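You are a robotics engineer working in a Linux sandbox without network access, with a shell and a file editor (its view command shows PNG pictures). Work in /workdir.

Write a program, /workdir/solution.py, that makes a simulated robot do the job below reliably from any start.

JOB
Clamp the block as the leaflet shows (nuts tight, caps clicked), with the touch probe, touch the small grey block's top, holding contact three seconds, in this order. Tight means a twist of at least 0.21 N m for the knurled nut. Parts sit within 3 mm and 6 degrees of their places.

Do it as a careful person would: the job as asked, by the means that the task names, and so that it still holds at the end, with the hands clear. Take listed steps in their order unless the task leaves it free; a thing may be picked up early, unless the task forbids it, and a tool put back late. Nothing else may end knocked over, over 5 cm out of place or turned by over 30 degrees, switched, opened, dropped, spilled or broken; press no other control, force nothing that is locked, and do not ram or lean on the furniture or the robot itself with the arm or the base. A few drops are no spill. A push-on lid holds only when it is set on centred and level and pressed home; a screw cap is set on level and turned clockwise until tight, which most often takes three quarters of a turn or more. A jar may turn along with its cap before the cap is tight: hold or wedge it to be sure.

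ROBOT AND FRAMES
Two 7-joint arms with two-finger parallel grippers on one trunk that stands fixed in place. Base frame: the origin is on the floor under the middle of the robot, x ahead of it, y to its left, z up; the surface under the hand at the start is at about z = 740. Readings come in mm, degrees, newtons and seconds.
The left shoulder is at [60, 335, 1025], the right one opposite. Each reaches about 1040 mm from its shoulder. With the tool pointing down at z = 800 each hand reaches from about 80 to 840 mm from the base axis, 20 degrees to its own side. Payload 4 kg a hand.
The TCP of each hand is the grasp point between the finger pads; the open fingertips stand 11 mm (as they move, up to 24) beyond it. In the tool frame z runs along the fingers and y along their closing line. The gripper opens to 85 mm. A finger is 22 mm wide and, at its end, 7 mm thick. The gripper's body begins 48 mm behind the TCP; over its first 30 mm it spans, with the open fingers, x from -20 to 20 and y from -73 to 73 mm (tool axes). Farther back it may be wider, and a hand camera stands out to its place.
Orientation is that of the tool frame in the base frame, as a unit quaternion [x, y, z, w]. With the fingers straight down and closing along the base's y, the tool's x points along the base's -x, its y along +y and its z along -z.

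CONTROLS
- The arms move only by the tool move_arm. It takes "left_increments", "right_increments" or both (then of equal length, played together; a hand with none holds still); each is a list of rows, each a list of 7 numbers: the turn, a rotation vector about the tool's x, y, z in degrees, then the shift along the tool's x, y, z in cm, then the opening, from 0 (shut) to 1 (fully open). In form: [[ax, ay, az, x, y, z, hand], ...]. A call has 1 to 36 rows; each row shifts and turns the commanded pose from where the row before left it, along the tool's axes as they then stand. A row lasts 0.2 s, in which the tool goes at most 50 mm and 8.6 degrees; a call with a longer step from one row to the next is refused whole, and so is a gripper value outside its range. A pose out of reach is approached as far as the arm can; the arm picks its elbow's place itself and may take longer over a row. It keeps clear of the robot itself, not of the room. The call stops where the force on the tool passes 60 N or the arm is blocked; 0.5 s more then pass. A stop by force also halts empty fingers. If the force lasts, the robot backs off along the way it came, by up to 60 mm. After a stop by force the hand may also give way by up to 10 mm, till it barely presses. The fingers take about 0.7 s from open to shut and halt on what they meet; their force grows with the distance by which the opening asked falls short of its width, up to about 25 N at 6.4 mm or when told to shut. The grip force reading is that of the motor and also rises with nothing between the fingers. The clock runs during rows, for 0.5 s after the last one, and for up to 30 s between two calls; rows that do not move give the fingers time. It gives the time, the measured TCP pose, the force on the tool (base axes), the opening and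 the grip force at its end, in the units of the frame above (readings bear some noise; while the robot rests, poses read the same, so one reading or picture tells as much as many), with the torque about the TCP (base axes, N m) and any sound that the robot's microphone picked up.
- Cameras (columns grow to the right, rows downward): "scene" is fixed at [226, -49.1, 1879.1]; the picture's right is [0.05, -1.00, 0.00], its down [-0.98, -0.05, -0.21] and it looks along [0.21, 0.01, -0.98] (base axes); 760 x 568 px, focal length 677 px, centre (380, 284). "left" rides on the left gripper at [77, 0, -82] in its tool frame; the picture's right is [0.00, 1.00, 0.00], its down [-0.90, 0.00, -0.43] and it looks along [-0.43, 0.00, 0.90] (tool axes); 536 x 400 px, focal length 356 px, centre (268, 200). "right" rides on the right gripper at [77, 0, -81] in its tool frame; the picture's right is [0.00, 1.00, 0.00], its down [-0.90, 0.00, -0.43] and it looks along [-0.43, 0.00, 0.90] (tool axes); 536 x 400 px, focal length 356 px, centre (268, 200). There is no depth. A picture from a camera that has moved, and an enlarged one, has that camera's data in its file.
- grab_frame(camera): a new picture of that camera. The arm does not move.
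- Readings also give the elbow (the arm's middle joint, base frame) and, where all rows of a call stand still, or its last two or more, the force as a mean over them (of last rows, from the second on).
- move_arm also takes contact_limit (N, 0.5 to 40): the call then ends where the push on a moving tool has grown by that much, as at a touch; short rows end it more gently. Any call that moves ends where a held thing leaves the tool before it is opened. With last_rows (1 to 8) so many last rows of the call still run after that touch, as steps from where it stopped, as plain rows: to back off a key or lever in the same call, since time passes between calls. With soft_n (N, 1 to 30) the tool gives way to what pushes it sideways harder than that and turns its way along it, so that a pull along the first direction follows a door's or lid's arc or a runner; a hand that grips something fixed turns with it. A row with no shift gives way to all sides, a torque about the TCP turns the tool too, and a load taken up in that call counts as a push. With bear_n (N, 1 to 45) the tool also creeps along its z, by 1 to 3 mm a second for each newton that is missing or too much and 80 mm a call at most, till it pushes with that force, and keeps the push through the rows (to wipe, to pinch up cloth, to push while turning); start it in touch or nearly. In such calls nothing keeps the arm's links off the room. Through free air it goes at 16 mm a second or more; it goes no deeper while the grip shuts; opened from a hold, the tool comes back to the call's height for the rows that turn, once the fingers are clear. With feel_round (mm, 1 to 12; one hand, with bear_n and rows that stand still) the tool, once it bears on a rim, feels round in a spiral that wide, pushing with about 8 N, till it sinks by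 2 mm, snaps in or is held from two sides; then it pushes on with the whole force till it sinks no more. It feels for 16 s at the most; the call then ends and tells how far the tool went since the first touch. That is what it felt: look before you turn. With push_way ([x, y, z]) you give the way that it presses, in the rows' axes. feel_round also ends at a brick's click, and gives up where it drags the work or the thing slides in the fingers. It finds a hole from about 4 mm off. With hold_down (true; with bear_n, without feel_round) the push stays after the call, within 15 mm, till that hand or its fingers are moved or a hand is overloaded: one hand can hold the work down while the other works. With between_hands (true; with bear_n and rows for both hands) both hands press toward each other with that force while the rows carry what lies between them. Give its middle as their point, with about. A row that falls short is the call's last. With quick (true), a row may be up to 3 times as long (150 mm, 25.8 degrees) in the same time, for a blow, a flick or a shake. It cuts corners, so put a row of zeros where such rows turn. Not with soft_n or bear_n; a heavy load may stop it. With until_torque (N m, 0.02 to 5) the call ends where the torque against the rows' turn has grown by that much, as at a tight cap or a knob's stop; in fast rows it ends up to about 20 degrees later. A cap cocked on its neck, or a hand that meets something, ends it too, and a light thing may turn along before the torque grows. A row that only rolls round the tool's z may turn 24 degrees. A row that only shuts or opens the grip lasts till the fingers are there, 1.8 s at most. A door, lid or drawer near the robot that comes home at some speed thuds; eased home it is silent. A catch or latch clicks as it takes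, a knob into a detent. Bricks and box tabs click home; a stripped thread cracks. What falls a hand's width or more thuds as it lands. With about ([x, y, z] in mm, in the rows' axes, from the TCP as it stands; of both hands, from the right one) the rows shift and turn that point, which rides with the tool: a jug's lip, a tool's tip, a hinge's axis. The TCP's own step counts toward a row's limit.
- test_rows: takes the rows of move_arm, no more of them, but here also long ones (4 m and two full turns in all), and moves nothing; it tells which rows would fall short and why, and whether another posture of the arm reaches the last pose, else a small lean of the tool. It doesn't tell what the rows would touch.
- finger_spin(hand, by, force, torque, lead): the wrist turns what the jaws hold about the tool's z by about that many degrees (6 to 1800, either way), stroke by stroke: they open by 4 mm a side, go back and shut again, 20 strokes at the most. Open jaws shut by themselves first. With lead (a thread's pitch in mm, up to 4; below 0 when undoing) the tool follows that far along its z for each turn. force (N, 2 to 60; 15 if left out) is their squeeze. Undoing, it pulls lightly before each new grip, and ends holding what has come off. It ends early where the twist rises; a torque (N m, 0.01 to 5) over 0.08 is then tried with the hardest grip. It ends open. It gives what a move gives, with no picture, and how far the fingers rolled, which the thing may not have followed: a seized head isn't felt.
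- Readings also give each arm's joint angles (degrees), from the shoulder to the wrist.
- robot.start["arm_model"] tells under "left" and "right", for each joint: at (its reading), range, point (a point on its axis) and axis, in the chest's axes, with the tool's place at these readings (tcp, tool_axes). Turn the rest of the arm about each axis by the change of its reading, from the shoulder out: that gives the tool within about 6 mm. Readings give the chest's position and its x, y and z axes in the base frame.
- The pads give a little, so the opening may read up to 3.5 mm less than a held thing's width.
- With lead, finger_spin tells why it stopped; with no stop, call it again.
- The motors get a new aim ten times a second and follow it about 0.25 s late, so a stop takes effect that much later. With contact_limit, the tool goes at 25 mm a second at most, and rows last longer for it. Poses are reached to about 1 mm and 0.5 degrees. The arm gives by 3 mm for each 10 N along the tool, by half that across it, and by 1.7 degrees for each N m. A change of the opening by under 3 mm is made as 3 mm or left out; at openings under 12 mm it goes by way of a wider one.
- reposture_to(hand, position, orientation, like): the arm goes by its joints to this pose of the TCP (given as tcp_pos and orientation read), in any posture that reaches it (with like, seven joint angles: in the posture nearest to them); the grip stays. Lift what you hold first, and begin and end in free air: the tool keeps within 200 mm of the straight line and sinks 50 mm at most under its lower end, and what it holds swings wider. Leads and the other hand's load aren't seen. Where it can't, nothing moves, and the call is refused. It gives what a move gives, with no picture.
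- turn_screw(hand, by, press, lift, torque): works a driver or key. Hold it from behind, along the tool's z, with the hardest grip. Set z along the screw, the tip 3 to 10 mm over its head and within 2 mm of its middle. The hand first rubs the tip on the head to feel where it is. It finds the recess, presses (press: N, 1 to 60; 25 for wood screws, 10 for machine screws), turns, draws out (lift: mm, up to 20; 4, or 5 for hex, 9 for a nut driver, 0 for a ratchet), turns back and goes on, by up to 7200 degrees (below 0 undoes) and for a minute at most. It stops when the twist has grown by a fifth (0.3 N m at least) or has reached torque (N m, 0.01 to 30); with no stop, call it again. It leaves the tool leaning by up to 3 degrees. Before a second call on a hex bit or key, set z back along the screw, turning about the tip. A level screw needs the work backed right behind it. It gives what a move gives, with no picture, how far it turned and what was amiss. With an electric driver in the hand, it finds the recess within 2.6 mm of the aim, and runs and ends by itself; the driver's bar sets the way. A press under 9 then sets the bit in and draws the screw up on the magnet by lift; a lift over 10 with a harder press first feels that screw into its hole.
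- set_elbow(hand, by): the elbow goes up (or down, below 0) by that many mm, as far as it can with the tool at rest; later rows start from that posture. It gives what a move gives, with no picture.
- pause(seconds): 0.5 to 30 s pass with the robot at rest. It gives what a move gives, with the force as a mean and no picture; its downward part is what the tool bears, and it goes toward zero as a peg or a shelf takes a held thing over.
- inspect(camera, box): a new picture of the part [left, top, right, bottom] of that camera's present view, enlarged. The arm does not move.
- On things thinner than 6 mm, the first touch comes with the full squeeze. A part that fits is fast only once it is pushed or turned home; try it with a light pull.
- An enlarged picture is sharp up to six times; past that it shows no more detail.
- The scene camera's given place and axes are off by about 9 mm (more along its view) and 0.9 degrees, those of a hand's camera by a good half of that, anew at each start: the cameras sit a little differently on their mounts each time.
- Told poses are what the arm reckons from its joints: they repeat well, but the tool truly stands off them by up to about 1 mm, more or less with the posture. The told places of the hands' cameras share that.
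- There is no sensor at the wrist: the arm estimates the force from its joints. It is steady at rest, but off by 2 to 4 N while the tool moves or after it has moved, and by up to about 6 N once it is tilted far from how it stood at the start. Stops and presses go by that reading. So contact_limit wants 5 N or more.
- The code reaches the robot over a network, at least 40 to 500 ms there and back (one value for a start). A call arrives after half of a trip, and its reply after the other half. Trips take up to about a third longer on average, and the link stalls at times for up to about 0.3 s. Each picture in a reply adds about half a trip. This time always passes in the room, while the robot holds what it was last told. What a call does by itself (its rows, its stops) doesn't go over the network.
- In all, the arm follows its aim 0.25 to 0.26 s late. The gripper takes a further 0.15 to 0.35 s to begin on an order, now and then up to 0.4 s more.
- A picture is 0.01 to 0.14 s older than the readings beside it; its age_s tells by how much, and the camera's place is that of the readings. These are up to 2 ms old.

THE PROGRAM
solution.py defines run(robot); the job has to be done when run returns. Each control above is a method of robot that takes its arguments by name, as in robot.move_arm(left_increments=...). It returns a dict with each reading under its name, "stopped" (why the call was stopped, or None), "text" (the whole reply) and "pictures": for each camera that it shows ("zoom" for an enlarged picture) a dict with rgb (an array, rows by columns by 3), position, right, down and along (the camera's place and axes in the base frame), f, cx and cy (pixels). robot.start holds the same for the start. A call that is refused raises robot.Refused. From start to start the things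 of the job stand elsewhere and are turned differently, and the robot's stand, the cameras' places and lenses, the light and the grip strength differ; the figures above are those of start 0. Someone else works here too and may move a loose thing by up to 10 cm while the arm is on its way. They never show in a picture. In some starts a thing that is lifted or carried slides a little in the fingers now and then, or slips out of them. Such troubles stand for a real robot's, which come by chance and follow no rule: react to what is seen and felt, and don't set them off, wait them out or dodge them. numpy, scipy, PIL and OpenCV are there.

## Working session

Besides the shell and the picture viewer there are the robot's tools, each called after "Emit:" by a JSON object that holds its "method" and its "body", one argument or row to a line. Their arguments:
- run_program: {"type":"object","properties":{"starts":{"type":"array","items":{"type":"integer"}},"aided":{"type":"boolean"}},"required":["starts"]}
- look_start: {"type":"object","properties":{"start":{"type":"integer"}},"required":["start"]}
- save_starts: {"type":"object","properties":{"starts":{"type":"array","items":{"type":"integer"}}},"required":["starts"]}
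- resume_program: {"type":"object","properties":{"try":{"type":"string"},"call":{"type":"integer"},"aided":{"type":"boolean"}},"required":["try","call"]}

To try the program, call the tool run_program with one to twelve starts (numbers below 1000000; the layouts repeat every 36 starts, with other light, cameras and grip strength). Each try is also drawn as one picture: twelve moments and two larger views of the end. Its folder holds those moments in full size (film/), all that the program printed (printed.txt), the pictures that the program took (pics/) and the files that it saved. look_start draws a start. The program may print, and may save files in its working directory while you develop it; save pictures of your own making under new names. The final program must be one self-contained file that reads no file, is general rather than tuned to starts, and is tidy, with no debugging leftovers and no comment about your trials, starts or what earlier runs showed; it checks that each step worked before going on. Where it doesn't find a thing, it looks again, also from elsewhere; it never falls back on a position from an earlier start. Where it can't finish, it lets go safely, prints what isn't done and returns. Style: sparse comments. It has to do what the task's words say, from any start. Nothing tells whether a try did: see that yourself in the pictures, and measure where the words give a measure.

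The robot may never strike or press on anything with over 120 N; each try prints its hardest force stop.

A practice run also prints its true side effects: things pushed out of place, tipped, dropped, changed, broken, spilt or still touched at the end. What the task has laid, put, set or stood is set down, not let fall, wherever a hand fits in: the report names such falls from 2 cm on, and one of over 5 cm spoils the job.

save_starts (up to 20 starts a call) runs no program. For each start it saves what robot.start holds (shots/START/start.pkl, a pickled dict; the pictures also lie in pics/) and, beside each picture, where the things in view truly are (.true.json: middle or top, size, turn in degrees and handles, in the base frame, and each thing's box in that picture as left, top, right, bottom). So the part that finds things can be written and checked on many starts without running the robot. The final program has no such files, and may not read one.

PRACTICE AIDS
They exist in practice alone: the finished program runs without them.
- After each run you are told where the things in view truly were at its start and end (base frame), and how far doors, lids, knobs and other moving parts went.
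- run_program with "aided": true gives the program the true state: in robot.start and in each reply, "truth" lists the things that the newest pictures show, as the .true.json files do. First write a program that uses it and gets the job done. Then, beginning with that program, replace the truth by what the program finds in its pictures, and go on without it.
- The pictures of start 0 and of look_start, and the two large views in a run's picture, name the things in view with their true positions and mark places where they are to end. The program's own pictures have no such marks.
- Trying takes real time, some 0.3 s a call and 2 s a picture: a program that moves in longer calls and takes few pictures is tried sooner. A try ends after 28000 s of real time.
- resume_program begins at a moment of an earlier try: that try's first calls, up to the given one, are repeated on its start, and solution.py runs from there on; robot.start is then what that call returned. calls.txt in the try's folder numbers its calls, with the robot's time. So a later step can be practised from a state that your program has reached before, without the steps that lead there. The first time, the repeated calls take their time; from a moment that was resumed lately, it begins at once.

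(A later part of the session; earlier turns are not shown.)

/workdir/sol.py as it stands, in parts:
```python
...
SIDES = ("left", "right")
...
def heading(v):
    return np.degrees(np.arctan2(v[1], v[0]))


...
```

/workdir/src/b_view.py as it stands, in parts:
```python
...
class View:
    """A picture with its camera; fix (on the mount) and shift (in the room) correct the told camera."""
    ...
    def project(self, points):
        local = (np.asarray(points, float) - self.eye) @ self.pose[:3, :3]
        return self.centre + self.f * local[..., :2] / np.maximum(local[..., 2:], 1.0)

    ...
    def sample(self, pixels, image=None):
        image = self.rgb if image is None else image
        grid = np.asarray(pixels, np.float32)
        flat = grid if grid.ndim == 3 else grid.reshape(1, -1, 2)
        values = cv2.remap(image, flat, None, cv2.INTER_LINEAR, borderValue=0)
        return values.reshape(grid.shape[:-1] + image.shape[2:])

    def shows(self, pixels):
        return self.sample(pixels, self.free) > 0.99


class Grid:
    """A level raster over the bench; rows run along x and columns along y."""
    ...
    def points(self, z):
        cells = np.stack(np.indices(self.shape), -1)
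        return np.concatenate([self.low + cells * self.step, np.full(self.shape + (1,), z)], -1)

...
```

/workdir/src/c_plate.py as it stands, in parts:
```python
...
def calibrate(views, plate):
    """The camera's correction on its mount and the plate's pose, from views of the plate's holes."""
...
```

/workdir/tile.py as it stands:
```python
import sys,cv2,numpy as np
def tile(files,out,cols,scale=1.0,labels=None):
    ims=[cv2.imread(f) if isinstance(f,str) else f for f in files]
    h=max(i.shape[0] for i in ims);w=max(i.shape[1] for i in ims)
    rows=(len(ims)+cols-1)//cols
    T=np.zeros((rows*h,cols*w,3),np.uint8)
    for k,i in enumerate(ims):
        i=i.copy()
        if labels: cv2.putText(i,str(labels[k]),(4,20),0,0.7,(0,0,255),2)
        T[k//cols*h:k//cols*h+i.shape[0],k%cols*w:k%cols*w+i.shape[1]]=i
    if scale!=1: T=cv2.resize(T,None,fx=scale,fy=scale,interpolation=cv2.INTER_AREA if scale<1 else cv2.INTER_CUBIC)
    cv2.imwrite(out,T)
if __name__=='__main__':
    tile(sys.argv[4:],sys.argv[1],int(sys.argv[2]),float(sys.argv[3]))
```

Emit:
{"method": "run_program", "body": {
  "starts": [19,21,22,25,28,29,31,32,34],
  "aided": true
}}

```text
start 19: the program ran to its end; ended at 64 s after 47 calls; force stops 0; side effects: none; picture: runs/013_start19/film.png
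truly, at the start (base frame, mm): locating pin middle [687.0, 117.0, 760.0], turned 29.0 degrees; locating pin middle [402.0, -52.0, 760.0], turned 63.0 degrees; locating pin middle [443.0, 286.0, 760.0], turned 43.0 degrees; locating pin middle [436.0, 331.0, 760.0], turned 138.0 degrees; copper chill plate middle [535.0, -238.0, 755.0], turned -90.0 degrees; small grey block middle [647.0, -243.0, 781.0], turned -172.0 degrees; heel post middle [450.0, -129.0, 753.0], turned 22.0 degrees; brass bush middle [426.0, -5.0, 746.0], turned -12.0 degrees; small strap clamp middle [776.0, -203.0, 746.0], turned 63.0 degrees; thick washer middle [614.0, 151.0, 767.0], turned 90.0 degrees; heel post middle [713.0, 184.0, 753.0], turned -45.0 degrees; brass bush middle [540.0, 17.0, 764.0], turned -160.0 degrees; small strap clamp middle [858.0, -274.0, 746.0], turned -107.0 degrees; thick washer middle [614.0, 197.0, 767.0], turned 90.0 degrees; knurled nut middle [476.0, 154.0, 748.0], turned 84.0 degrees; spatter cap middle [628.0, 114.0, 748.0], turned 174.0 degrees
truly, at the end (base frame, mm): locating pin middle [402.0, -52.0, 760.0], turned 63.0 degrees; locating pin middle [443.0, 286.0, 760.0], turned 43.0 degrees; locating pin middle [436.0, 331.0, 760.0], turned 138.0 degrees; copper chill plate middle [535.0, -238.0, 755.0], turned -90.0 degrees; small grey block middle [647.0, -243.0, 781.0], turned -172.0 degrees; heel post middle [450.0, -129.0, 753.0], turned 22.0 degrees; brass bush middle [426.0, -5.0, 746.0], turned -12.0 degrees; small strap clamp middle [776.0, -203.0, 746.0], turned 63.0 degrees; thick washer middle [614.0, 151.0, 767.0], turned 90.0 degrees; brass bush middle [540.0, 17.0, 764.0], turned -160.0 degrees; small strap clamp middle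 [858.0, -274.0, 746.0], turned -107.0 degrees; thick washer middle [614.0, 197.0, 767.0], turned 90.0 degrees; knurled nut middle [476.0, 154.0, 748.0], turned 84.0 degrees; knurled nut middle [619.0, 316.0, 754.0], turned -167.0 degrees; spatter cap middle [596.0, 315.0, 748.0], turned -39.0 degrees; touch probe middle [611.0, -359.0, 753.0], turned -32.0 degrees

start 21: the program ran to its end; ended at 68 s after 46 calls; force stops 0; side effects: none; picture: runs/013_start21/film.png
truly, at the start (base frame, mm): locating pin middle [650.0, 217.0, 757.0], turned 70.0 degrees; locating pin middle [485.0, 206.0, 760.0], turned -99.0 degrees; locating pin middle [492.0, 70.0, 760.0], turned 69.0 degrees; locating pin middle [439.0, 353.0, 760.0], turned -97.0 degrees; copper chill plate middle [535.0, -138.0, 755.0], turned -90.0 degrees; small grey block middle [671.0, -284.0, 778.0], turned -140.0 degrees; heel post middle [442.0, 109.0, 753.0], turned 164.0 degrees; brass bush middle [625.0, 118.0, 764.0], turned -176.0 degrees; small strap clamp middle [332.0, -102.0, 746.0], turned 4.0 degrees; thick washer middle [614.0, 251.0, 767.0], turned 90.0 degrees; heel post middle [736.0, 30.0, 753.0], turned -128.0 degrees; brass bush middle [427.0, 399.0, 746.0], turned 164.0 degrees; small strap clamp middle [709.0, -112.0, 746.0], turned -127.0 degrees; thick washer middle [614.0, 297.0, 767.0], turned 90.0 degrees; knurled nut middle [580.0, 103.0, 766.0], turned -118.0 degrees; spatter cap middle [566.0, 10.0, 766.0], turned 65.0 degrees
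truly, at the end (base frame, mm): locating pin middle [650.0, 217.0, 757.0], turned 70.0 degrees; locating pin middle [485.0, 206.0, 760.0], turned -99.0 degrees; locating pin middle [492.0, 70.0, 760.0], turned 69.0 degrees; locating pin middle [439.0, 353.0, 760.0], turned -97.0 degrees; copper chill plate middle [535.0, -138.0, 755.0], turned -90.0 degrees; small grey block middle [671.0, -284.0, 778.0], turned -140.0 degrees; heel post middle [442.0, 109.0, 753.0], turned 164.0 degrees; brass bush middle [625.0, 118.0, 764.0], turned -176.0 degrees; small strap clamp middle [332.0, -102.0, 746.0], turned 4.0 degrees; thick washer middle [614.0, 251.0, 767.0], turned 90.0 degrees; heel post middle [736.0, 30.0, 753.0], turned -128.0 degrees; brass bush middle [427.0, 399.0, 746.0], turned 164.0 degrees; small strap clamp middle [709.0, -112.0, 746.0], turned -127.0 degrees; thick washer middle [614.0, 297.0, 767.0], turned 90.0 degrees; knurled nut middle [580.0, 103.0, 766.0], turned -118.0 degrees; spatter cap middle [566.0, 10.0, 766.0], turned 65.0 degrees

start 22: the program ran to its end; ended at 71 s after 46 calls; force stops 0; side effects: none; picture: runs/013_start22/film.png
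truly, at the start (base frame, mm): locating pin middle [383.0, 388.0, 760.0], turned 124.0 degrees; locating pin middle [753.0, 204.0, 760.0], turned -8.0 degrees; locating pin middle [654.0, 450.0, 760.0], turned -69.0 degrees; locating pin middle [370.0, 221.0, 760.0], turned -73.0 degrees; copper chill plate middle [535.0, -138.0, 755.0], turned -90.0 degrees; small grey block middle [653.0, -175.0, 780.0], turned 14.0 degrees; heel post middle [437.0, 284.0, 753.0], turned 51.0 degrees; brass bush middle [730.0, 54.0, 746.0], turned -69.0 degrees; small strap clamp middle [384.0, -83.0, 746.0], turned 162.0 degrees; thick washer middle [614.0, 251.0, 767.0], turned 90.0 degrees; heel post middle [452.0, 466.0, 753.0], turned -19.0 degrees; brass bush middle [564.0, 309.0, 764.0], turned -104.0 degrees; small strap clamp middle [722.0, -129.0, 746.0], turned 39.0 degrees; thick washer middle [614.0, 297.0, 767.0], turned 90.0 degrees; knurled nut middle [431.0, 173.0, 748.0], turned 62.0 degrees; spatter cap middle [704.0, -38.0, 748.0], turned 64.0 degrees
truly, at the end (base frame, mm): locating pin middle [383.0, 388.0, 760.0], turned 124.0 degrees; locating pin middle [753.0, 204.0, 760.0], turned -8.0 degrees; locating pin middle [370.0, 221.0, 760.0], turned -73.0 degrees; copper chill plate middle [535.0, -138.0, 755.0], turned -90.0 degrees; small grey block middle [653.0, -175.0, 780.0], turned 14.0 degrees; heel post middle [437.0, 284.0, 753.0], turned 51.0 degrees; brass bush middle [730.0, 54.0, 746.0], turned -69.0 degrees; small strap clamp middle [384.0, -83.0, 746.0], turned 162.0 degrees; thick washer middle [614.0, 251.0, 767.0], turned 90.0 degrees; heel post middle [452.0, 466.0, 753.0], turned -19.0 degrees; brass bush middle [564.0, 309.0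, 764.0], turned -104.0 degrees; small strap clamp middle [722.0, -129.0, 746.0], turned 39.0 degrees; thick washer middle [614.0, 297.0, 767.0], turned 90.0 degrees; knurled nut middle [431.0, 173.0, 748.0], turned 62.0 degrees; spatter cap middle [704.0, -38.0, 748.0], turned 64.0 degrees; knurled nut middle [511.0, 420.0, 751.0], turned 145.0 degrees

start 25: the program ran to its end; ended at 82 s after 46 calls; force stops 0; side effects: none; picture: runs/013_start25/film.png
truly, at the start (base frame, mm): locating pin middle [727.0, 385.0, 760.0], turned 161.0 degrees; locating pin middle [442.0, 14.0, 760.0], turned 120.0 degrees; locating pin middle [644.0, 141.0, 760.0], turned -166.0 degrees; locating pin middle [672.0, 254.0, 760.0], turned -46.0 degrees; copper chill plate middle [485.0, -138.0, 755.0], turned -90.0 degrees; small grey block middle [620.0, -180.0, 777.0], turned -147.0 degrees; heel post middle [516.0, -59.0, 748.0], turned -61.0 degrees; brass bush middle [510.0, 279.0, 764.0], turned -145.0 degrees; small strap clamp middle [654.0, -8.0, 746.0], turned -96.0 degrees; thick washer middle [564.0, 251.0, 767.0], turned 90.0 degrees; heel post middle [440.0, 157.0, 753.0], turned -40.0 degrees; brass bush middle [561.0, 157.0, 764.0], turned -65.0 degrees; small strap clamp middle [301.0, -215.0, 746.0], turned 84.0 degrees; thick washer middle [564.0, 297.0, 767.0], turned 90.0 degrees; knurled nut middle [544.0, 368.0, 766.0], turned 88.0 degrees; spatter cap middle [442.0, 308.0, 748.0], turned -87.0 degrees
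truly, at the end (base frame, mm): locating pin middle [442.0, 14.0, 760.0], turned 120.0 degrees; copper chill plate middle [485.0, -138.0, 755.0], turned -90.0 degrees; small grey block middle [620.0, -180.0, 777.0], turned -147.0 degrees; heel post middle [516.0, -59.0, 748.0], turned -61.0 degrees; brass bush middle [510.0, 279.0, 764.0], turned -145.0 degrees; small strap clamp middle [654.0, -8.0, 746.0], turned -96.0 degrees; thick washer middle [564.0, 251.0, 767.0], turned 90.0 degrees; heel post middle [440.0, 157.0, 753.0], turned -40.0 degrees; brass bush middle [561.0, 157.0, 764.0], turned -65.0 degrees; small strap clamp middle [301.0, -215.0, 746.0], turned 84.0 degrees; thick washer middle [564.0, 297.0, 767.0], turned 90.0 degrees; knurled nut middle [544.0, 368.0, 766.0], turned 88.0 degrees; spatter cap middle [442.0, 308.0, 748.0], turned -87.0 degrees; knurled nut middle [374.0, 348.0, 748.0], turned -33.0 degrees; spatter cap middle [508.0, 25.0, 766.0], turned 75.0 degrees; touch probe middle [332.0, -2.0, 753.0], turned 129.0 degrees

start 28: the program ran to its end; ended at 70 s after 47 calls; force stops 0; side effects: none; picture: runs/013_start28/film.png
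truly, at the start (base frame, mm): locating pin middle [537.0, -46.0, 760.0], turned -86.0 degrees; locating pin middle [459.0, 154.0, 760.0], turned 51.0 degrees; locating pin middle [506.0, 20.0, 760.0], turned 129.0 degrees; locating pin middle [522.0, 103.0, 748.0], turned 92.0 degrees; copper chill plate middle [585.0, -238.0, 755.0], turned -90.0 degrees; small grey block middle [699.0, -349.0, 773.0], turned 85.0 degrees; heel post middle [762.0, 24.0, 753.0], turned 90.0 degrees; brass bush middle [705.0, 372.0, 746.0], turned -89.0 degrees; small strap clamp middle [449.0, -134.0, 746.0], turned -172.0 degrees; thick washer middle [664.0, 151.0, 767.0], turned 90.0 degrees; heel post middle [800.0, 66.0, 753.0], turned -140.0 degrees; brass bush middle [578.0, 191.0, 764.0], turned -171.0 degrees; small strap clamp middle [484.0, -265.0, 746.0], turned -139.0 degrees; thick washer middle [664.0, 197.0, 767.0], turned 90.0 degrees; knurled nut middle [673.0, -54.0, 766.0], turned -56.0 degrees; spatter cap middle [651.0, -102.0, 766.0], turned -166.0 degrees
truly, at the end (base frame, mm): locating pin middle [537.0, -46.0, 760.0], turned -86.0 degrees; locating pin middle [459.0, 154.0, 760.0], turned 51.0 degrees; locating pin middle [506.0, 20.0, 760.0], turned 129.0 degrees; locating pin middle [522.0, 103.0, 748.0], turned 92.0 degrees; copper chill plate middle [585.0, -238.0, 755.0], turned -90.0 degrees; small grey block middle [699.0, -349.0, 773.0], turned 85.0 degrees; heel post middle [762.0, 24.0, 753.0], turned 90.0 degrees; brass bush middle [705.0, 372.0, 746.0], turned -89.0 degrees; small strap clamp middle [449.0, -134.0, 746.0], turned -172.0 degrees; thick washer middle [664.0, 151.0, 767.0], turned 90.0 degrees; heel post middle [800.0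, 66.0, 753.0], turned -140.0 degrees; brass bush middle [578.0, 191.0, 764.0], turned -171.0 degrees; small strap clamp middle [484.0, -265.0, 746.0], turned -139.0 degrees; thick washer middle [664.0, 197.0, 767.0], turned 90.0 degrees; knurled nut middle [673.0, -54.0, 766.0], turned -56.0 degrees; spatter cap middle [651.0, -102.0, 766.0], turned -166.0 degrees

start 29: the program ran to its end; ended at 82 s after 49 calls; force stops 0; side effects: none; picture: runs/013_start29/film.png
truly, at the start (base frame, mm): locating pin middle [360.0, 135.0, 760.0], turned -51.0 degrees; locating pin middle [375.0, 203.0, 760.0], turned 98.0 degrees; locating pin middle [440.0, 301.0, 760.0], turned 56.0 degrees; locating pin middle [643.0, 333.0, 760.0], turned -108.0 degrees; copper chill plate middle [495.0, -90.0, 755.0], turned -85.0 degrees; small grey block middle [741.0, -195.0, 777.0], turned 165.0 degrees; heel post middle [658.0, 494.0, 753.0], turned 72.0 degrees; brass bush middle [662.0, 298.0, 746.0], turned 174.0 degrees; small strap clamp middle [370.0, 41.0, 746.0], turned 71.0 degrees; thick washer middle [564.0, 301.0, 767.0], turned 90.0 degrees; heel post middle [295.0, 265.0, 753.0], turned -23.0 degrees; brass bush middle [685.0, 146.0, 746.0], turned -68.0 degrees; small strap clamp middle [732.0, -152.0, 746.0], turned 164.0 degrees; thick washer middle [564.0, 347.0, 767.0], turned 90.0 degrees; knurled nut middle [571.0, 214.0, 766.0], turned -31.0 degrees; spatter cap middle [511.0, 308.0, 766.0], turned -142.0 degrees
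truly, at the end (base frame, mm): locating pin middle [360.0, 135.0, 760.0], turned -51.0 degrees; locating pin middle [375.0, 203.0, 760.0], turned 98.0 degrees; locating pin middle [440.0, 301.0, 760.0], turned 56.0 degrees; locating pin middle [643.0, 333.0, 760.0], turned -108.0 degrees; copper chill plate middle [495.0, -90.0, 755.0], turned -85.0 degrees; small grey block middle [741.0, -195.0, 777.0], turned 165.0 degrees; heel post middle [658.0, 494.0, 753.0], turned 72.0 degrees; small strap clamp middle [370.0, 41.0, 746.0], turned 71.0 degrees; thick washer middle [564.0, 301.0, 767.0], turned 90.0 degrees; heel post middle [295.0, 265.0, 753.0], turned -23.0 degrees; small strap clamp middle [732.0, -152.0, 746.0], turned 164.0 degrees; thick washer middle [564.0, 347.0, 767.0], turned 90.0 degrees; knurled nut middle [571.0, 214.0, 766.0], turned -31.0 degrees; spatter cap middle [511.0, 308.0, 766.0], turned -142.0 degrees; knurled nut middle [409.0, 469.0, 748.0], turned 38.0 degrees; spatter cap middle [563.0, 56.0, 766.0], turned 42.0 degrees

start 31: the program ran to its end; ended at 70 s after 48 calls; force stops 0; side effects: none; picture: runs/013_start31/film.png
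truly, at the start (base frame, mm): locating pin middle [532.0, -13.0, 756.0], turned 174.0 degrees; locating pin middle [408.0, 304.0, 760.0], turned 126.0 degrees; locating pin middle [560.0, 60.0, 763.0], turned -15.0 degrees; locating pin middle [396.0, 266.0, 760.0], turned -38.0 degrees; copper chill plate middle [535.0, -88.0, 755.0], turned -90.0 degrees; small grey block middle [723.0, -186.0, 771.0], turned 179.0 degrees; heel post middle [461.0, 281.0, 753.0], turned 173.0 degrees; brass bush middle [463.0, 518.0, 746.0], turned 25.0 degrees; small strap clamp middle [414.0, 55.0, 746.0], turned -161.0 degrees; thick washer middle [614.0, 301.0, 767.0], turned 90.0 degrees; heel post middle [705.0, 269.0, 748.0], turned 99.0 degrees; brass bush middle [706.0, 404.0, 746.0], turned -17.0 degrees; small strap clamp middle [710.0, -94.0, 746.0], turned -80.0 degrees; thick washer middle [614.0, 347.0, 767.0], turned 90.0 degrees; knurled nut middle [715.0, 311.0, 748.0], turned -33.0 degrees; spatter cap middle [628.0, 385.0, 766.0], turned 172.0 degrees
truly, at the end (base frame, mm): locating pin middle [532.0, -13.0, 756.0], turned 174.0 degrees; locating pin middle [408.0, 304.0, 760.0], turned 126.0 degrees; locating pin middle [560.0, 60.0, 763.0], turned -15.0 degrees; locating pin middle [396.0, 266.0, 760.0], turned -38.0 degrees; copper chill plate middle [535.0, -88.0, 755.0], turned -90.0 degrees; small grey block middle [723.0, -186.0, 771.0], turned 179.0 degrees; heel post middle [461.0, 281.0, 753.0], turned 173.0 degrees; brass bush middle [463.0, 518.0, 746.0], turned 25.0 degrees; small strap clamp middle [414.0, 55.0, 746.0], turned -161.0 degrees; thick washer middle [614.0, 301.0, 767.0], turned 90.0 degrees; heel post middle [705.0, 269.0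, 748.0], turned 99.0 degrees; brass bush middle [706.0, 404.0, 746.0], turned -17.0 degrees; small strap clamp middle [710.0, -94.0, 746.0], turned -80.0 degrees; thick washer middle [614.0, 347.0, 767.0], turned 90.0 degrees; knurled nut middle [715.0, 311.0, 748.0], turned -33.0 degrees; spatter cap middle [628.0, 385.0, 766.0], turned 172.0 degrees

start 32: the program ran to its end; ended at 84 s after 48 calls; force stops 0; side effects: none; picture: runs/013_start32/film.png
truly, at the start (base frame, mm): locating pin middle [538.0, 170.0, 760.0], turned 102.0 degrees; locating pin middle [665.0, -40.0, 763.0], turned -159.0 degrees; locating pin middle [470.0, 22.0, 760.0], turned -88.0 degrees; locating pin middle [690.0, 363.0, 760.0], turned -62.0 degrees; copper chill plate middle [535.0, -188.0, 755.0], turned -90.0 degrees; small grey block middle [718.0, -116.0, 771.0], turned -90.0 degrees; heel post middle [696.0, 155.0, 753.0], turned 39.0 degrees; brass bush middle [434.0, 33.0, 746.0], turned -156.0 degrees; small strap clamp middle [718.0, -229.0, 746.0], turned 143.0 degrees; thick washer middle [614.0, 201.0, 767.0], turned 90.0 degrees; heel post middle [721.0, 223.0, 753.0], turned 149.0 degrees; brass bush middle [482.0, 263.0, 746.0], turned 87.0 degrees; small strap clamp middle [397.0, -224.0, 746.0], turned 127.0 degrees; thick washer middle [614.0, 247.0, 767.0], turned 90.0 degrees; knurled nut middle [561.0, 173.0, 756.0], turned 33.0 degrees; spatter cap middle [427.0, 306.0, 748.0], turned 13.0 degrees
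truly, at the end (base frame, mm): locating pin middle [538.0, 170.0, 760.0], turned 102.0 degrees; locating pin middle [665.0, -40.0, 763.0], turned -159.0 degrees; locating pin middle [470.0, 22.0, 760.0], turned -88.0 degrees; copper chill plate middle [535.0, -188.0, 755.0], turned -90.0 degrees; small grey block middle [718.0, -116.0, 771.0], turned -90.0 degrees; brass bush middle [434.0, 33.0, 746.0], turned -156.0 degrees; small strap clamp middle [718.0, -229.0, 746.0], turned 143.0 degrees; thick washer middle [614.0, 201.0, 767.0], turned 90.0 degrees; heel post middle [721.0, 223.0, 753.0], turned 149.0 degrees; brass bush middle [482.0, 263.0, 746.0], turned 87.0 degrees; small strap clamp middle [397.0, -224.0, 746.0], turned 127.0 degrees; thick washer middle [614.0, 247.0, 767.0], turned 90.0 degrees; knurled nut middle [561.0, 173.0, 756.0], turned 33.0 degrees; spatter cap middle [427.0, 306.0, 748.0], turned 13.0 degrees; knurled nut middle [425.0, 162.0, 748.0], turned 15.0 degrees; spatter cap middle [719.0, 322.0, 748.0], turned -24.0 degrees

start 34: the program ran to its end; ended at 67 s after 48 calls; force stops 0; side effects: none; picture: runs/013_start34/film.png
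truly, at the start (base frame, mm): locating pin middle [535.0, 165.0, 760.0], turned 34.0 degrees; locating pin middle [471.0, 131.0, 748.0], turned -90.0 degrees; locating pin middle [486.0, 27.0, 760.0], turned 127.0 degrees; locating pin middle [696.0, 120.0, 760.0], turned -28.0 degrees; copper chill plate middle [552.0, -187.0, 755.0], turned -89.0 degrees; small grey block middle [683.0, -159.0, 778.0], turned -108.0 degrees; heel post middle [661.0, 169.0, 753.0], turned 143.0 degrees; brass bush middle [610.0, 83.0, 764.0], turned -137.0 degrees; small strap clamp middle [777.0, -201.0, 746.0], turned 101.0 degrees; thick washer middle [614.0, 201.0, 767.0], turned 90.0 degrees; heel post middle [409.0, 220.0, 753.0], turned 143.0 degrees; brass bush middle [562.0, 65.0, 764.0], turned 20.0 degrees; small strap clamp middle [715.0, -186.0, 746.0], turned 74.0 degrees; thick washer middle [614.0, 247.0, 767.0], turned 90.0 degrees; knurled nut middle [750.0, 293.0, 748.0], turned 136.0 degrees; spatter cap middle [718.0, 375.0, 748.0], turned 86.0 degrees
truly, at the end (base frame, mm): locating pin middle [535.0, 165.0, 760.0], turned 34.0 degrees; locating pin middle [471.0, 131.0, 748.0], turned -90.0 degrees; locating pin middle [486.0, 27.0, 760.0], turned 127.0 degrees; copper chill plate middle [552.0, -187.0, 755.0], turned -89.0 degrees; brass bush middle [610.0, 83.0, 764.0], turned -137.0 degrees; thick washer middle [614.0, 201.0, 767.0], turned 90.0 degrees; heel post middle [409.0, 220.0, 753.0], turned 143.0 degrees; brass bush middle [562.0, 65.0, 764.0], turned 20.0 degrees; thick washer middle [614.0, 247.0, 767.0], turned 90.0 degrees; knurled nut middle [750.0, 293.0, 748.0], turned 136.0 degrees; spatter cap middle [718.0, 375.0, 748.0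], turned 86.0 degrees; knurled nut middle [635.0, 306.0, 766.0], turned 61.0 degrees; spatter cap middle [446.0, 174.0, 748.0], turned 131.0 degrees; touch probe middle [473.0, -70.0, 753.0], turned -161.0 degrees; powder hopper middle [585.0, 420.0, 788.0], turned -90.0 degrees; chamber cover middle [585.0, 555.0, 752.0], turned -90.0 degrees
```

```bash
cd /workdir; cat > data.py <<'E'
import os; os.environ['OPENBLAS_NUM_THREADS']='1'
from dev import *
import glob
from tile import tile
RUNS={int(f.split('start')[1].split('/')[0]):f for f in sorted(glob.glob('/workdir/runs/01[23]_start*/survey.pkl'))}
def load(st):
    D,plate,T=pickle.load(open(RUNS[st],'rb')); c=f'/workdir/v/cal{st}.pkl'
    if not os.path.exists(c): pickle.dump({s:calibrate([View(d) for d in D if d['side']==s],plate) for s in SIDES},open(c,'wb'))
    F=pickle.load(open(c,'rb')); P=F['left'][1]; V=[]
    for d in D:
        v=View(d,F[d['side']][0],P[:3,3]-F[d['side']][1][:3,3]); v.side,v.gap=d['side'],d['gap']; V.append(v)
    return V,P,T
E
cat > t6.py <<'E'
from data import *
ims=[]
for st in sorted(RUNS):
    V,P,T=load(st); F=pickle.load(open(f'v/cal{st}.pkl','rb'))
    w=np.array([t for t in T if 'washer' in t['name']][0]['centre'])-[19,171,9]
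    pr=[t for t in T if 'probe' in t['name']]
    print(st,F['left'][1][:3,3]-w,F['right'][1][:3,3]-w,round(heading(P[:3,0]),2),len(T),[(t['size'],t['tilt'],t['foot_top_z']) for t in pr])
    g=Grid(P[:2,3]-[300,420],P[:2,3]+[330,470],1.4); pts=g.points(748)
    best=np.full(g.shape,1e9); im=np.zeros(g.shape+(3,),np.uint8)
    for v in V:
        v.free[250:,:150]=0; v.free[250:,386:]=0
        px=v.project(pts); d=np.linalg.norm(pts[...,:2]-v.eye[:2],axis=-1)+1e5*(~v.shows(px))+200*(v.eye[2]<1100)
        m=d<best; best[m]=d[m]; im[m]=v.sample(px)[m]
    ims.append(im[::-1,::-1,::-1])
print({t['name']:(t['size'],t['centre'],t['foot_top_z']) for t in T if t['name'].split()[-1] not in 'pin plate block post bush clamp washer nut cap probe'})
tile(ims[:12],'v/a.png',3,1,sorted(RUNS)[:12]); tile(ims[12:],'v/b.png',3,1,sorted(RUNS)[12:])
E
time python3 t6.py
```

```text
0 [-0.41 -0.33  0.51] [-0.04 -0.29 -0.07] 0.06 17 []
4 [-0.51 -0.05  0.18] [-0.2   0.01 -0.12] 0.12 16 []
6 [-0.51 -0.61 -0.6 ] [-0.11  0.18 -1.01] -0.16 16 []
7 [0.83 0.45 0.7 ] [ 0.4   0.08 -0.04] -0.04 16 []
8 [1.15 0.76 0.66] [ 0.33 -0.71 -0.43] 0.02 16 []
9 [-0.25  1.25  0.2 ] [-0.1   0.64  0.7 ] 0.02 16 []
11 [ 0.8   1.72 -0.05] [-0.23  0.43 -0.29] 0.06 18 []
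12 [-1.27  0.2  -0.37] [0.14 0.01 0.08] -0.05 16 []
13 [-0.7   0.71  0.59] [-0.6  -0.   -0.43] 0.07 16 []
14 [-0.16  0.72  0.22] [ 0.15  0.   -0.18] 0.04 16 []
15 [ 1.51 -0.11 -0.2 ] [ 0.62  0.39 -1.37] 0.02 16 []
18 [0.84 0.12 0.81] [-0.04  0.06  0.16] 0.02 16 []
19 [0.18 1.45 0.4 ] [-0.07 -0.01 -0.38] 0.07 17 []
21 [ 1.44 -0.32  0.23] [ 0.43  0.04 -0.83] 0.04 16 []
22 [-0.1   1.16  0.06] [-0.04 -0.22 -1.  ] -0.02 18 []
25 [-0.35  0.02  0.83] [ 0.01  0.57 -0.84] 0.03 17 []
28 [-0.82 -0.09  0.25] [-0.15  0.17  0.26] 0.04 16 []
29 [-0.05 -0.63  0.02] [-0.05  0.24 -0.14] 0.03 16 []
31 [ 0.47  1.56 -0.26] [-0.1   1.11 -0.03] 0.05 16 []
32 [ 0.06 -0.9   0.1 ] [ 0.08 -0.29 -0.2 ] -0.0 16 []
34 [0.37 0.65 0.45] [ 0.05  0.46 -0.74] 0.02 16 []
{}
real	3m54.672s
user	3m56.176s
sys	0m2.065s
```

```bash
cd /workdir; ls; wc -l src/*.py *.py
```

```text
__pycache__
base.py
build.py
data.py
dev.py
pics
runs
shots
sol.py
solution.py
src
start0
t1.py
t2.py
t3.py
t4.py
t5.py
t6.py
tile.py
v
   99 src/a_geom.py
   64 src/b_view.py
  113 src/c_plate.py
  215 src/d_arm.py
   72 base.py
    3 build.py
   12 data.py
   41 dev.py
  491 sol.py
   24 solution.py
   24 t1.py
   17 t2.py
   33 t3.py
   19 t4.py
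    7 t5.py
   16 t6.py
   14 tile.py
 1264 total
```

```bash
cd /workdir; cat src/a_geom.py src/b_view.py src/c_plate.py
```

```text
"""Builds the clamping fixture from its leaflet, then touches the block with the probe.

Lengths are in mm and angles in degrees. A pose is a 4 x 4 matrix in the base frame.
"""
import itertools

import cv2
import numpy as np
from scipy import ndimage
from scipy.optimize import least_squares
from scipy.spatial.transform import Rotation

X, Y, Z = np.eye(3)
SIDES = ("left", "right")


def unit(v):
    return v / max(np.linalg.norm(v), 1e-12)


def turn(axis, degrees):
    x, y, z = unit(np.asarray(axis, float))
    k = np.array([[0, -z, y], [z, 0, -x], [-y, x, 0]])
    a = np.radians(degrees)
    return np.eye(3) + np.sin(a) * k + (1 - np.cos(a)) * k @ k


def from_rotvec(degrees):
    return turn(degrees, np.linalg.norm(degrees))


def to_rotvec(rot):
    v = np.array([rot[2, 1] - rot[1, 2], rot[0, 2] - rot[2, 0], rot[1, 0] - rot[0, 1]]) / 2
    cos = (np.trace(rot) - 1) / 2
    if cos < -0.9:
        return Rotation.from_matrix(rot).as_rotvec(degrees=True)
    return unit(v) * np.degrees(np.arctan2(np.linalg.norm(v), cos))


def angle(a, b):
    return np.degrees(np.arccos(np.clip(unit(a) @ unit(b), -1, 1)))


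def swing(a, b):
    """The shortest rotation that takes direction a to direction b."""
    axis = np.cross(a, b)
    if np.linalg.norm(axis) < 1e-9:
        axis = np.cross(a, X if abs(unit(a)[0]) < 0.9 else Y)
    return turn(axis, angle(a, b))


def pose(position=(0, 0, 0), rot=np.eye(3)):
    m = np.eye(4)
    m[:3, :3], m[:3, 3] = rot, position
    return m


def inverse(m):
    return pose(-m[:3, :3].T @ m[:3, 3], m[:3, :3].T)


def apply(m, points):
    return np.asarray(points, float) @ m[:3, :3].T + m[:3, 3]


def shifted(m, by):
    return pose(m[:3, 3] + by, m[:3, :3])


def nudge(six):
    return pose(six[:3], from_rotvec(np.asarray(six[3:6])))


def blend(a, b, share):
    rot = from_rotvec(share * to_rotvec(b[:3, :3] @ a[:3, :3].T)) @ a[:3, :3]
    return pose(a[:3, 3] + share * (b[:3, 3] - a[:3, 3]), rot)


def apart(a, b):
    return np.linalg.norm(a[:3, 3] - b[:3, 3]), np.linalg.norm(to_rotvec(a[:3, :3] @ b[:3, :3].T))


def heading(v):
    return np.degrees(np.arctan2(v[1], v[0]))


def wrap(degrees, period=360):
    return (degrees + period / 2) % period - period / 2


def circle(count):
    a = np.arange(count) * 2 * np.pi / count
    return np.c_[np.cos(a), np.sin(a), np.zeros(count)]


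def downward(yaw):
    """Fingers straight down; yaw is the heading of the side that carries the camera."""
    return turn(Z, yaw) @ np.diag([1.0, -1.0, -1.0])


# ---------------------------------------------------------------- pictures

class View:
    """A picture with its camera; fix (on the mount) and shift (in the room) correct the told camera."""

    def __init__(self, picture, fix=np.eye(4), shift=np.zeros(3)):
        self.rgb = np.asarray(picture["rgb"], np.float32)
        axes = np.array([picture["right"], picture["down"], picture["along"]], float).T
        u, _, vt = np.linalg.svd(axes)
        self.told = pose(picture["position"], u @ vt)
        self.f = float(picture["f"])
        self.centre = np.array([picture["cx"], picture["cy"]], float) - 0.5
        self.size = np.array(self.rgb.shape[1::-1])
        self.free = np.ones(self.rgb.shape[:2], np.float32)
        self.correct(fix, shift)

    def correct(self, fix, shift=np.zeros(3)):
        self.pose = shifted(self.told @ fix, shift)
        self.eye = self.pose[:3, 3]

    def project(self, points):
        local = (np.asarray(points, float) - self.eye) @ self.pose[:3, :3]
        return self.centre + self.f * local[..., :2] / np.maximum(local[..., 2:], 1.0)

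    def ray(self, pixels):
        flat = (np.asarray(pixels, float) - self.centre) / self.f
        return np.concatenate([flat, np.ones_like(flat[..., :1])], -1) @ self.pose[:3, :3].T

    def at_height(self, pixels, z):
        rays = self.ray(pixels)
        return self.eye + rays * (z - self.eye[2]) / rays[..., 2:]

    def scale(self, point):
        return self.f / ((point - self.eye) @ self.pose[:3, 2])

    def sample(self, pixels, image=None):
        image = self.rgb if image is None else image
        grid = np.asarray(pixels, np.float32)
        flat = grid if grid.ndim == 3 else grid.reshape(1, -1, 2)
        values = cv2.remap(image, flat, None, cv2.INTER_LINEAR, borderValue=0)
        return values.reshape(grid.shape[:-1] + image.shape[2:])

    def shows(self, pixels):
        return self.sample(pixels, self.free) > 0.99


class Grid:
    """A level raster over the bench; rows run along x and columns along y."""

    def __init__(self, low, high, step):
        self.low, self.step = np.array(low, float), step
        self.shape = tuple(np.ceil((np.array(high) - self.low) / step).astype(int))

    def points(self, z):
        cells = np.stack(np.indices(self.shape), -1)
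        return np.concatenate([self.low + cells * self.step, np.full(self.shape + (1,), z)], -1)

    def cell(self, xy):
        return (np.asarray(xy)[..., :2] - self.low) / self.step

    def place(self, cell):
        return self.low + np.asarray(cell) * self.step


# ---------------------------------------------------------------- the fixture plate

BENCH_Z = 740.0
PLATE_THICKNESS = 18.0
PITCH = 35.0
HOLE_RADIUS = 5.3
HOLES = np.array([(i * PITCH, j * PITCH, 0) for i in range(-2, 3) for j in range(-3, 4) if (i, abs(j)) != (0, 2)])


def disc(radius):
    n = int(np.ceil(radius))
    y, x = np.mgrid[-n:n + 1, -n:n + 1]
    return (np.hypot(x, y) <= radius).astype(np.float32)


def dark_spots(view, grid, z):
    """How much each cell of a level grid looks like a hole, from 0 to 1."""
    pixels = view.project(grid.points(z))
    light = np.log(view.sample(pixels, view.rgb.mean(2)) + 8)
    wide, core = disc(8 / grid.step).astype(np.uint8), disc(3 / grid.step)
    depth = cv2.filter2D(cv2.morphologyEx(light, cv2.MORPH_CLOSE, wide) - light, -1, core / core.sum())
    return np.clip(depth, 0, 0.6) / 0.6 * cv2.erode(view.shows(pixels).astype(np.uint8), wide)


def find_plate(view):
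    """The plate's pose from the lattice of its holes, and the share of holes that agree."""
    z = BENCH_Z + PLATE_THICKNESS
    grid = Grid((200, -500), (950, 600), 2.0)
    dark = dark_spots(view, grid, z)
    dark = (dark + cv2.dilate(dark, np.ones((3, 3), np.uint8))) / 2
    between = np.array([(i * PITCH, j * PITCH, 0) for i in np.arange(-1.5, 2) for j in np.arange(-2.5, 3)])
    n = int(130 / grid.step)
    best = (-1, None)
    for yaw in np.arange(-30, 30.1, 1.5):
        lattice = np.zeros((2 * n + 1, 2 * n + 1), np.float32)
        for spots, weight in ((HOLES, 1), (between, -1)):
            cells = np.round(spots @ turn(Z, yaw).T / grid.step).astype(int) + n
            lattice[cells[:, 0], cells[:, 1]] = weight / len(HOLES)
        score = cv2.filter2D(dark, -1, lattice, borderType=cv2.BORDER_CONSTANT)
        cell = np.unravel_index(score.argmax(), score.shape)
        if score[cell] > best[0]:
            best = (score[cell], pose([*grid.place(cell), z], turn(Z, yaw)))
    return best[1], best[0]


def snap_to_lattice(view, plate):
    """The plate's pose moved by less than half a pitch so that it meets the holes of this view."""
    grid = Grid(plate[:2, 3] - 160, plate[:2, 3] + 160, 1.0)
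    dark = dark_spots(view, grid, plate[2, 3])
    moves = np.array([(i, j, 0) for i in range(-16, 17) for j in range(-16, 17)])
    best = (-1, plate)
    for yaw in (0, -1, 1, -2, 2):
        guess = plate @ pose(rot=turn(Z, yaw))
        cells = np.round(grid.cell(apply(guess, HOLES) + moves[:, None])).astype(int)
        score = dark[cells[..., 0], cells[..., 1]].sum(1)
        if score.max() > best[0] + 0.1:
            best = (score.max(), shifted(guess, moves[score > score.max() - 0.2].mean(0)))
    return best[1]


def hole_pixel(view, centre):
    """Where the rim of the hole near centre is in the picture, or None if it is covered."""
    spokes, radii = circle(24), np.arange(2.0, 9.01, 0.125)
    light = view.rgb.mean(2)
    for _ in range(3):
        pixels = view.project(centre + spokes[:, None] * radii[:, None])
        if not view.shows(pixels).all():
            return None
        profile = view.sample(pixels, light)
        slope = ndimage.gaussian_filter1d(profile, 5 / max(view.scale(centre), 1), axis=1, order=1)
        weight = np.maximum(slope - 0.6 * slope.max(1, keepdims=True), 0) + 1e-9
        rim = weight @ radii / weight.sum(1)
        fit = np.linalg.lstsq(np.c_[spokes[:, :2], np.ones(24)], rim, rcond=None)[0]
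        centre = centre + [fit[0], fit[1], 0]
    rough = np.abs(rim - np.c_[spokes[:, :2], np.ones(24)] @ fit).max()
    if rough > 0.6 or abs(fit[2] - HOLE_RADIUS) > 0.8 or profile[:, :8].mean() > 0.75 * profile[:, -8:].mean():
        return None
    return view.project(centre)


def plate_holes(view, plate):
    found = [(hole, hole_pixel(view, apply(plate, hole))) for hole in HOLES]
    found = [(hole, pixel) for hole, pixel in found if pixel is not None]
    return np.array([f[0] for f in found]).reshape(-1, 3), np.array([f[1] for f in found]).reshape(-1, 2)


def calibrate(views, plate):
    """The camera's correction on its mount and the plate's pose, from views of the plate's holes."""
    state = np.r_[np.zeros(6), plate[:3, 3], heading(plate[:3, 0])]
    for first in (True, False):
        seen = []
        for view in views:
            view.correct(nudge(state[:6]))
            guess = pose(state[6:9], turn(Z, state[9]))
            holes, pixels = plate_holes(view, snap_to_lattice(view, guess) if first else guess)
            if len(holes) >= 6:
                seen.append((view, holes, pixels))
        if len(seen) < 4:
            return None

        def residuals(x):
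            fix, where, out = nudge(x[:6]), pose(x[6:9], turn(Z, x[9])), [0.02 * x[:3]]
            for view, holes, pixels in seen:
                view.correct(fix)
                out.append(((view.project(apply(where, holes)) - pixels) / view.scale(x[6:9])).ravel())
            return np.concatenate(out)
        result = least_squares(residuals, state, loss="soft_l1", f_scale=0.4)
        state = result.x
    if np.std(result.fun) > 0.7:
        return None
    return nudge(state[:6]), pose(state[6:9], turn(Z, state[9]))
```

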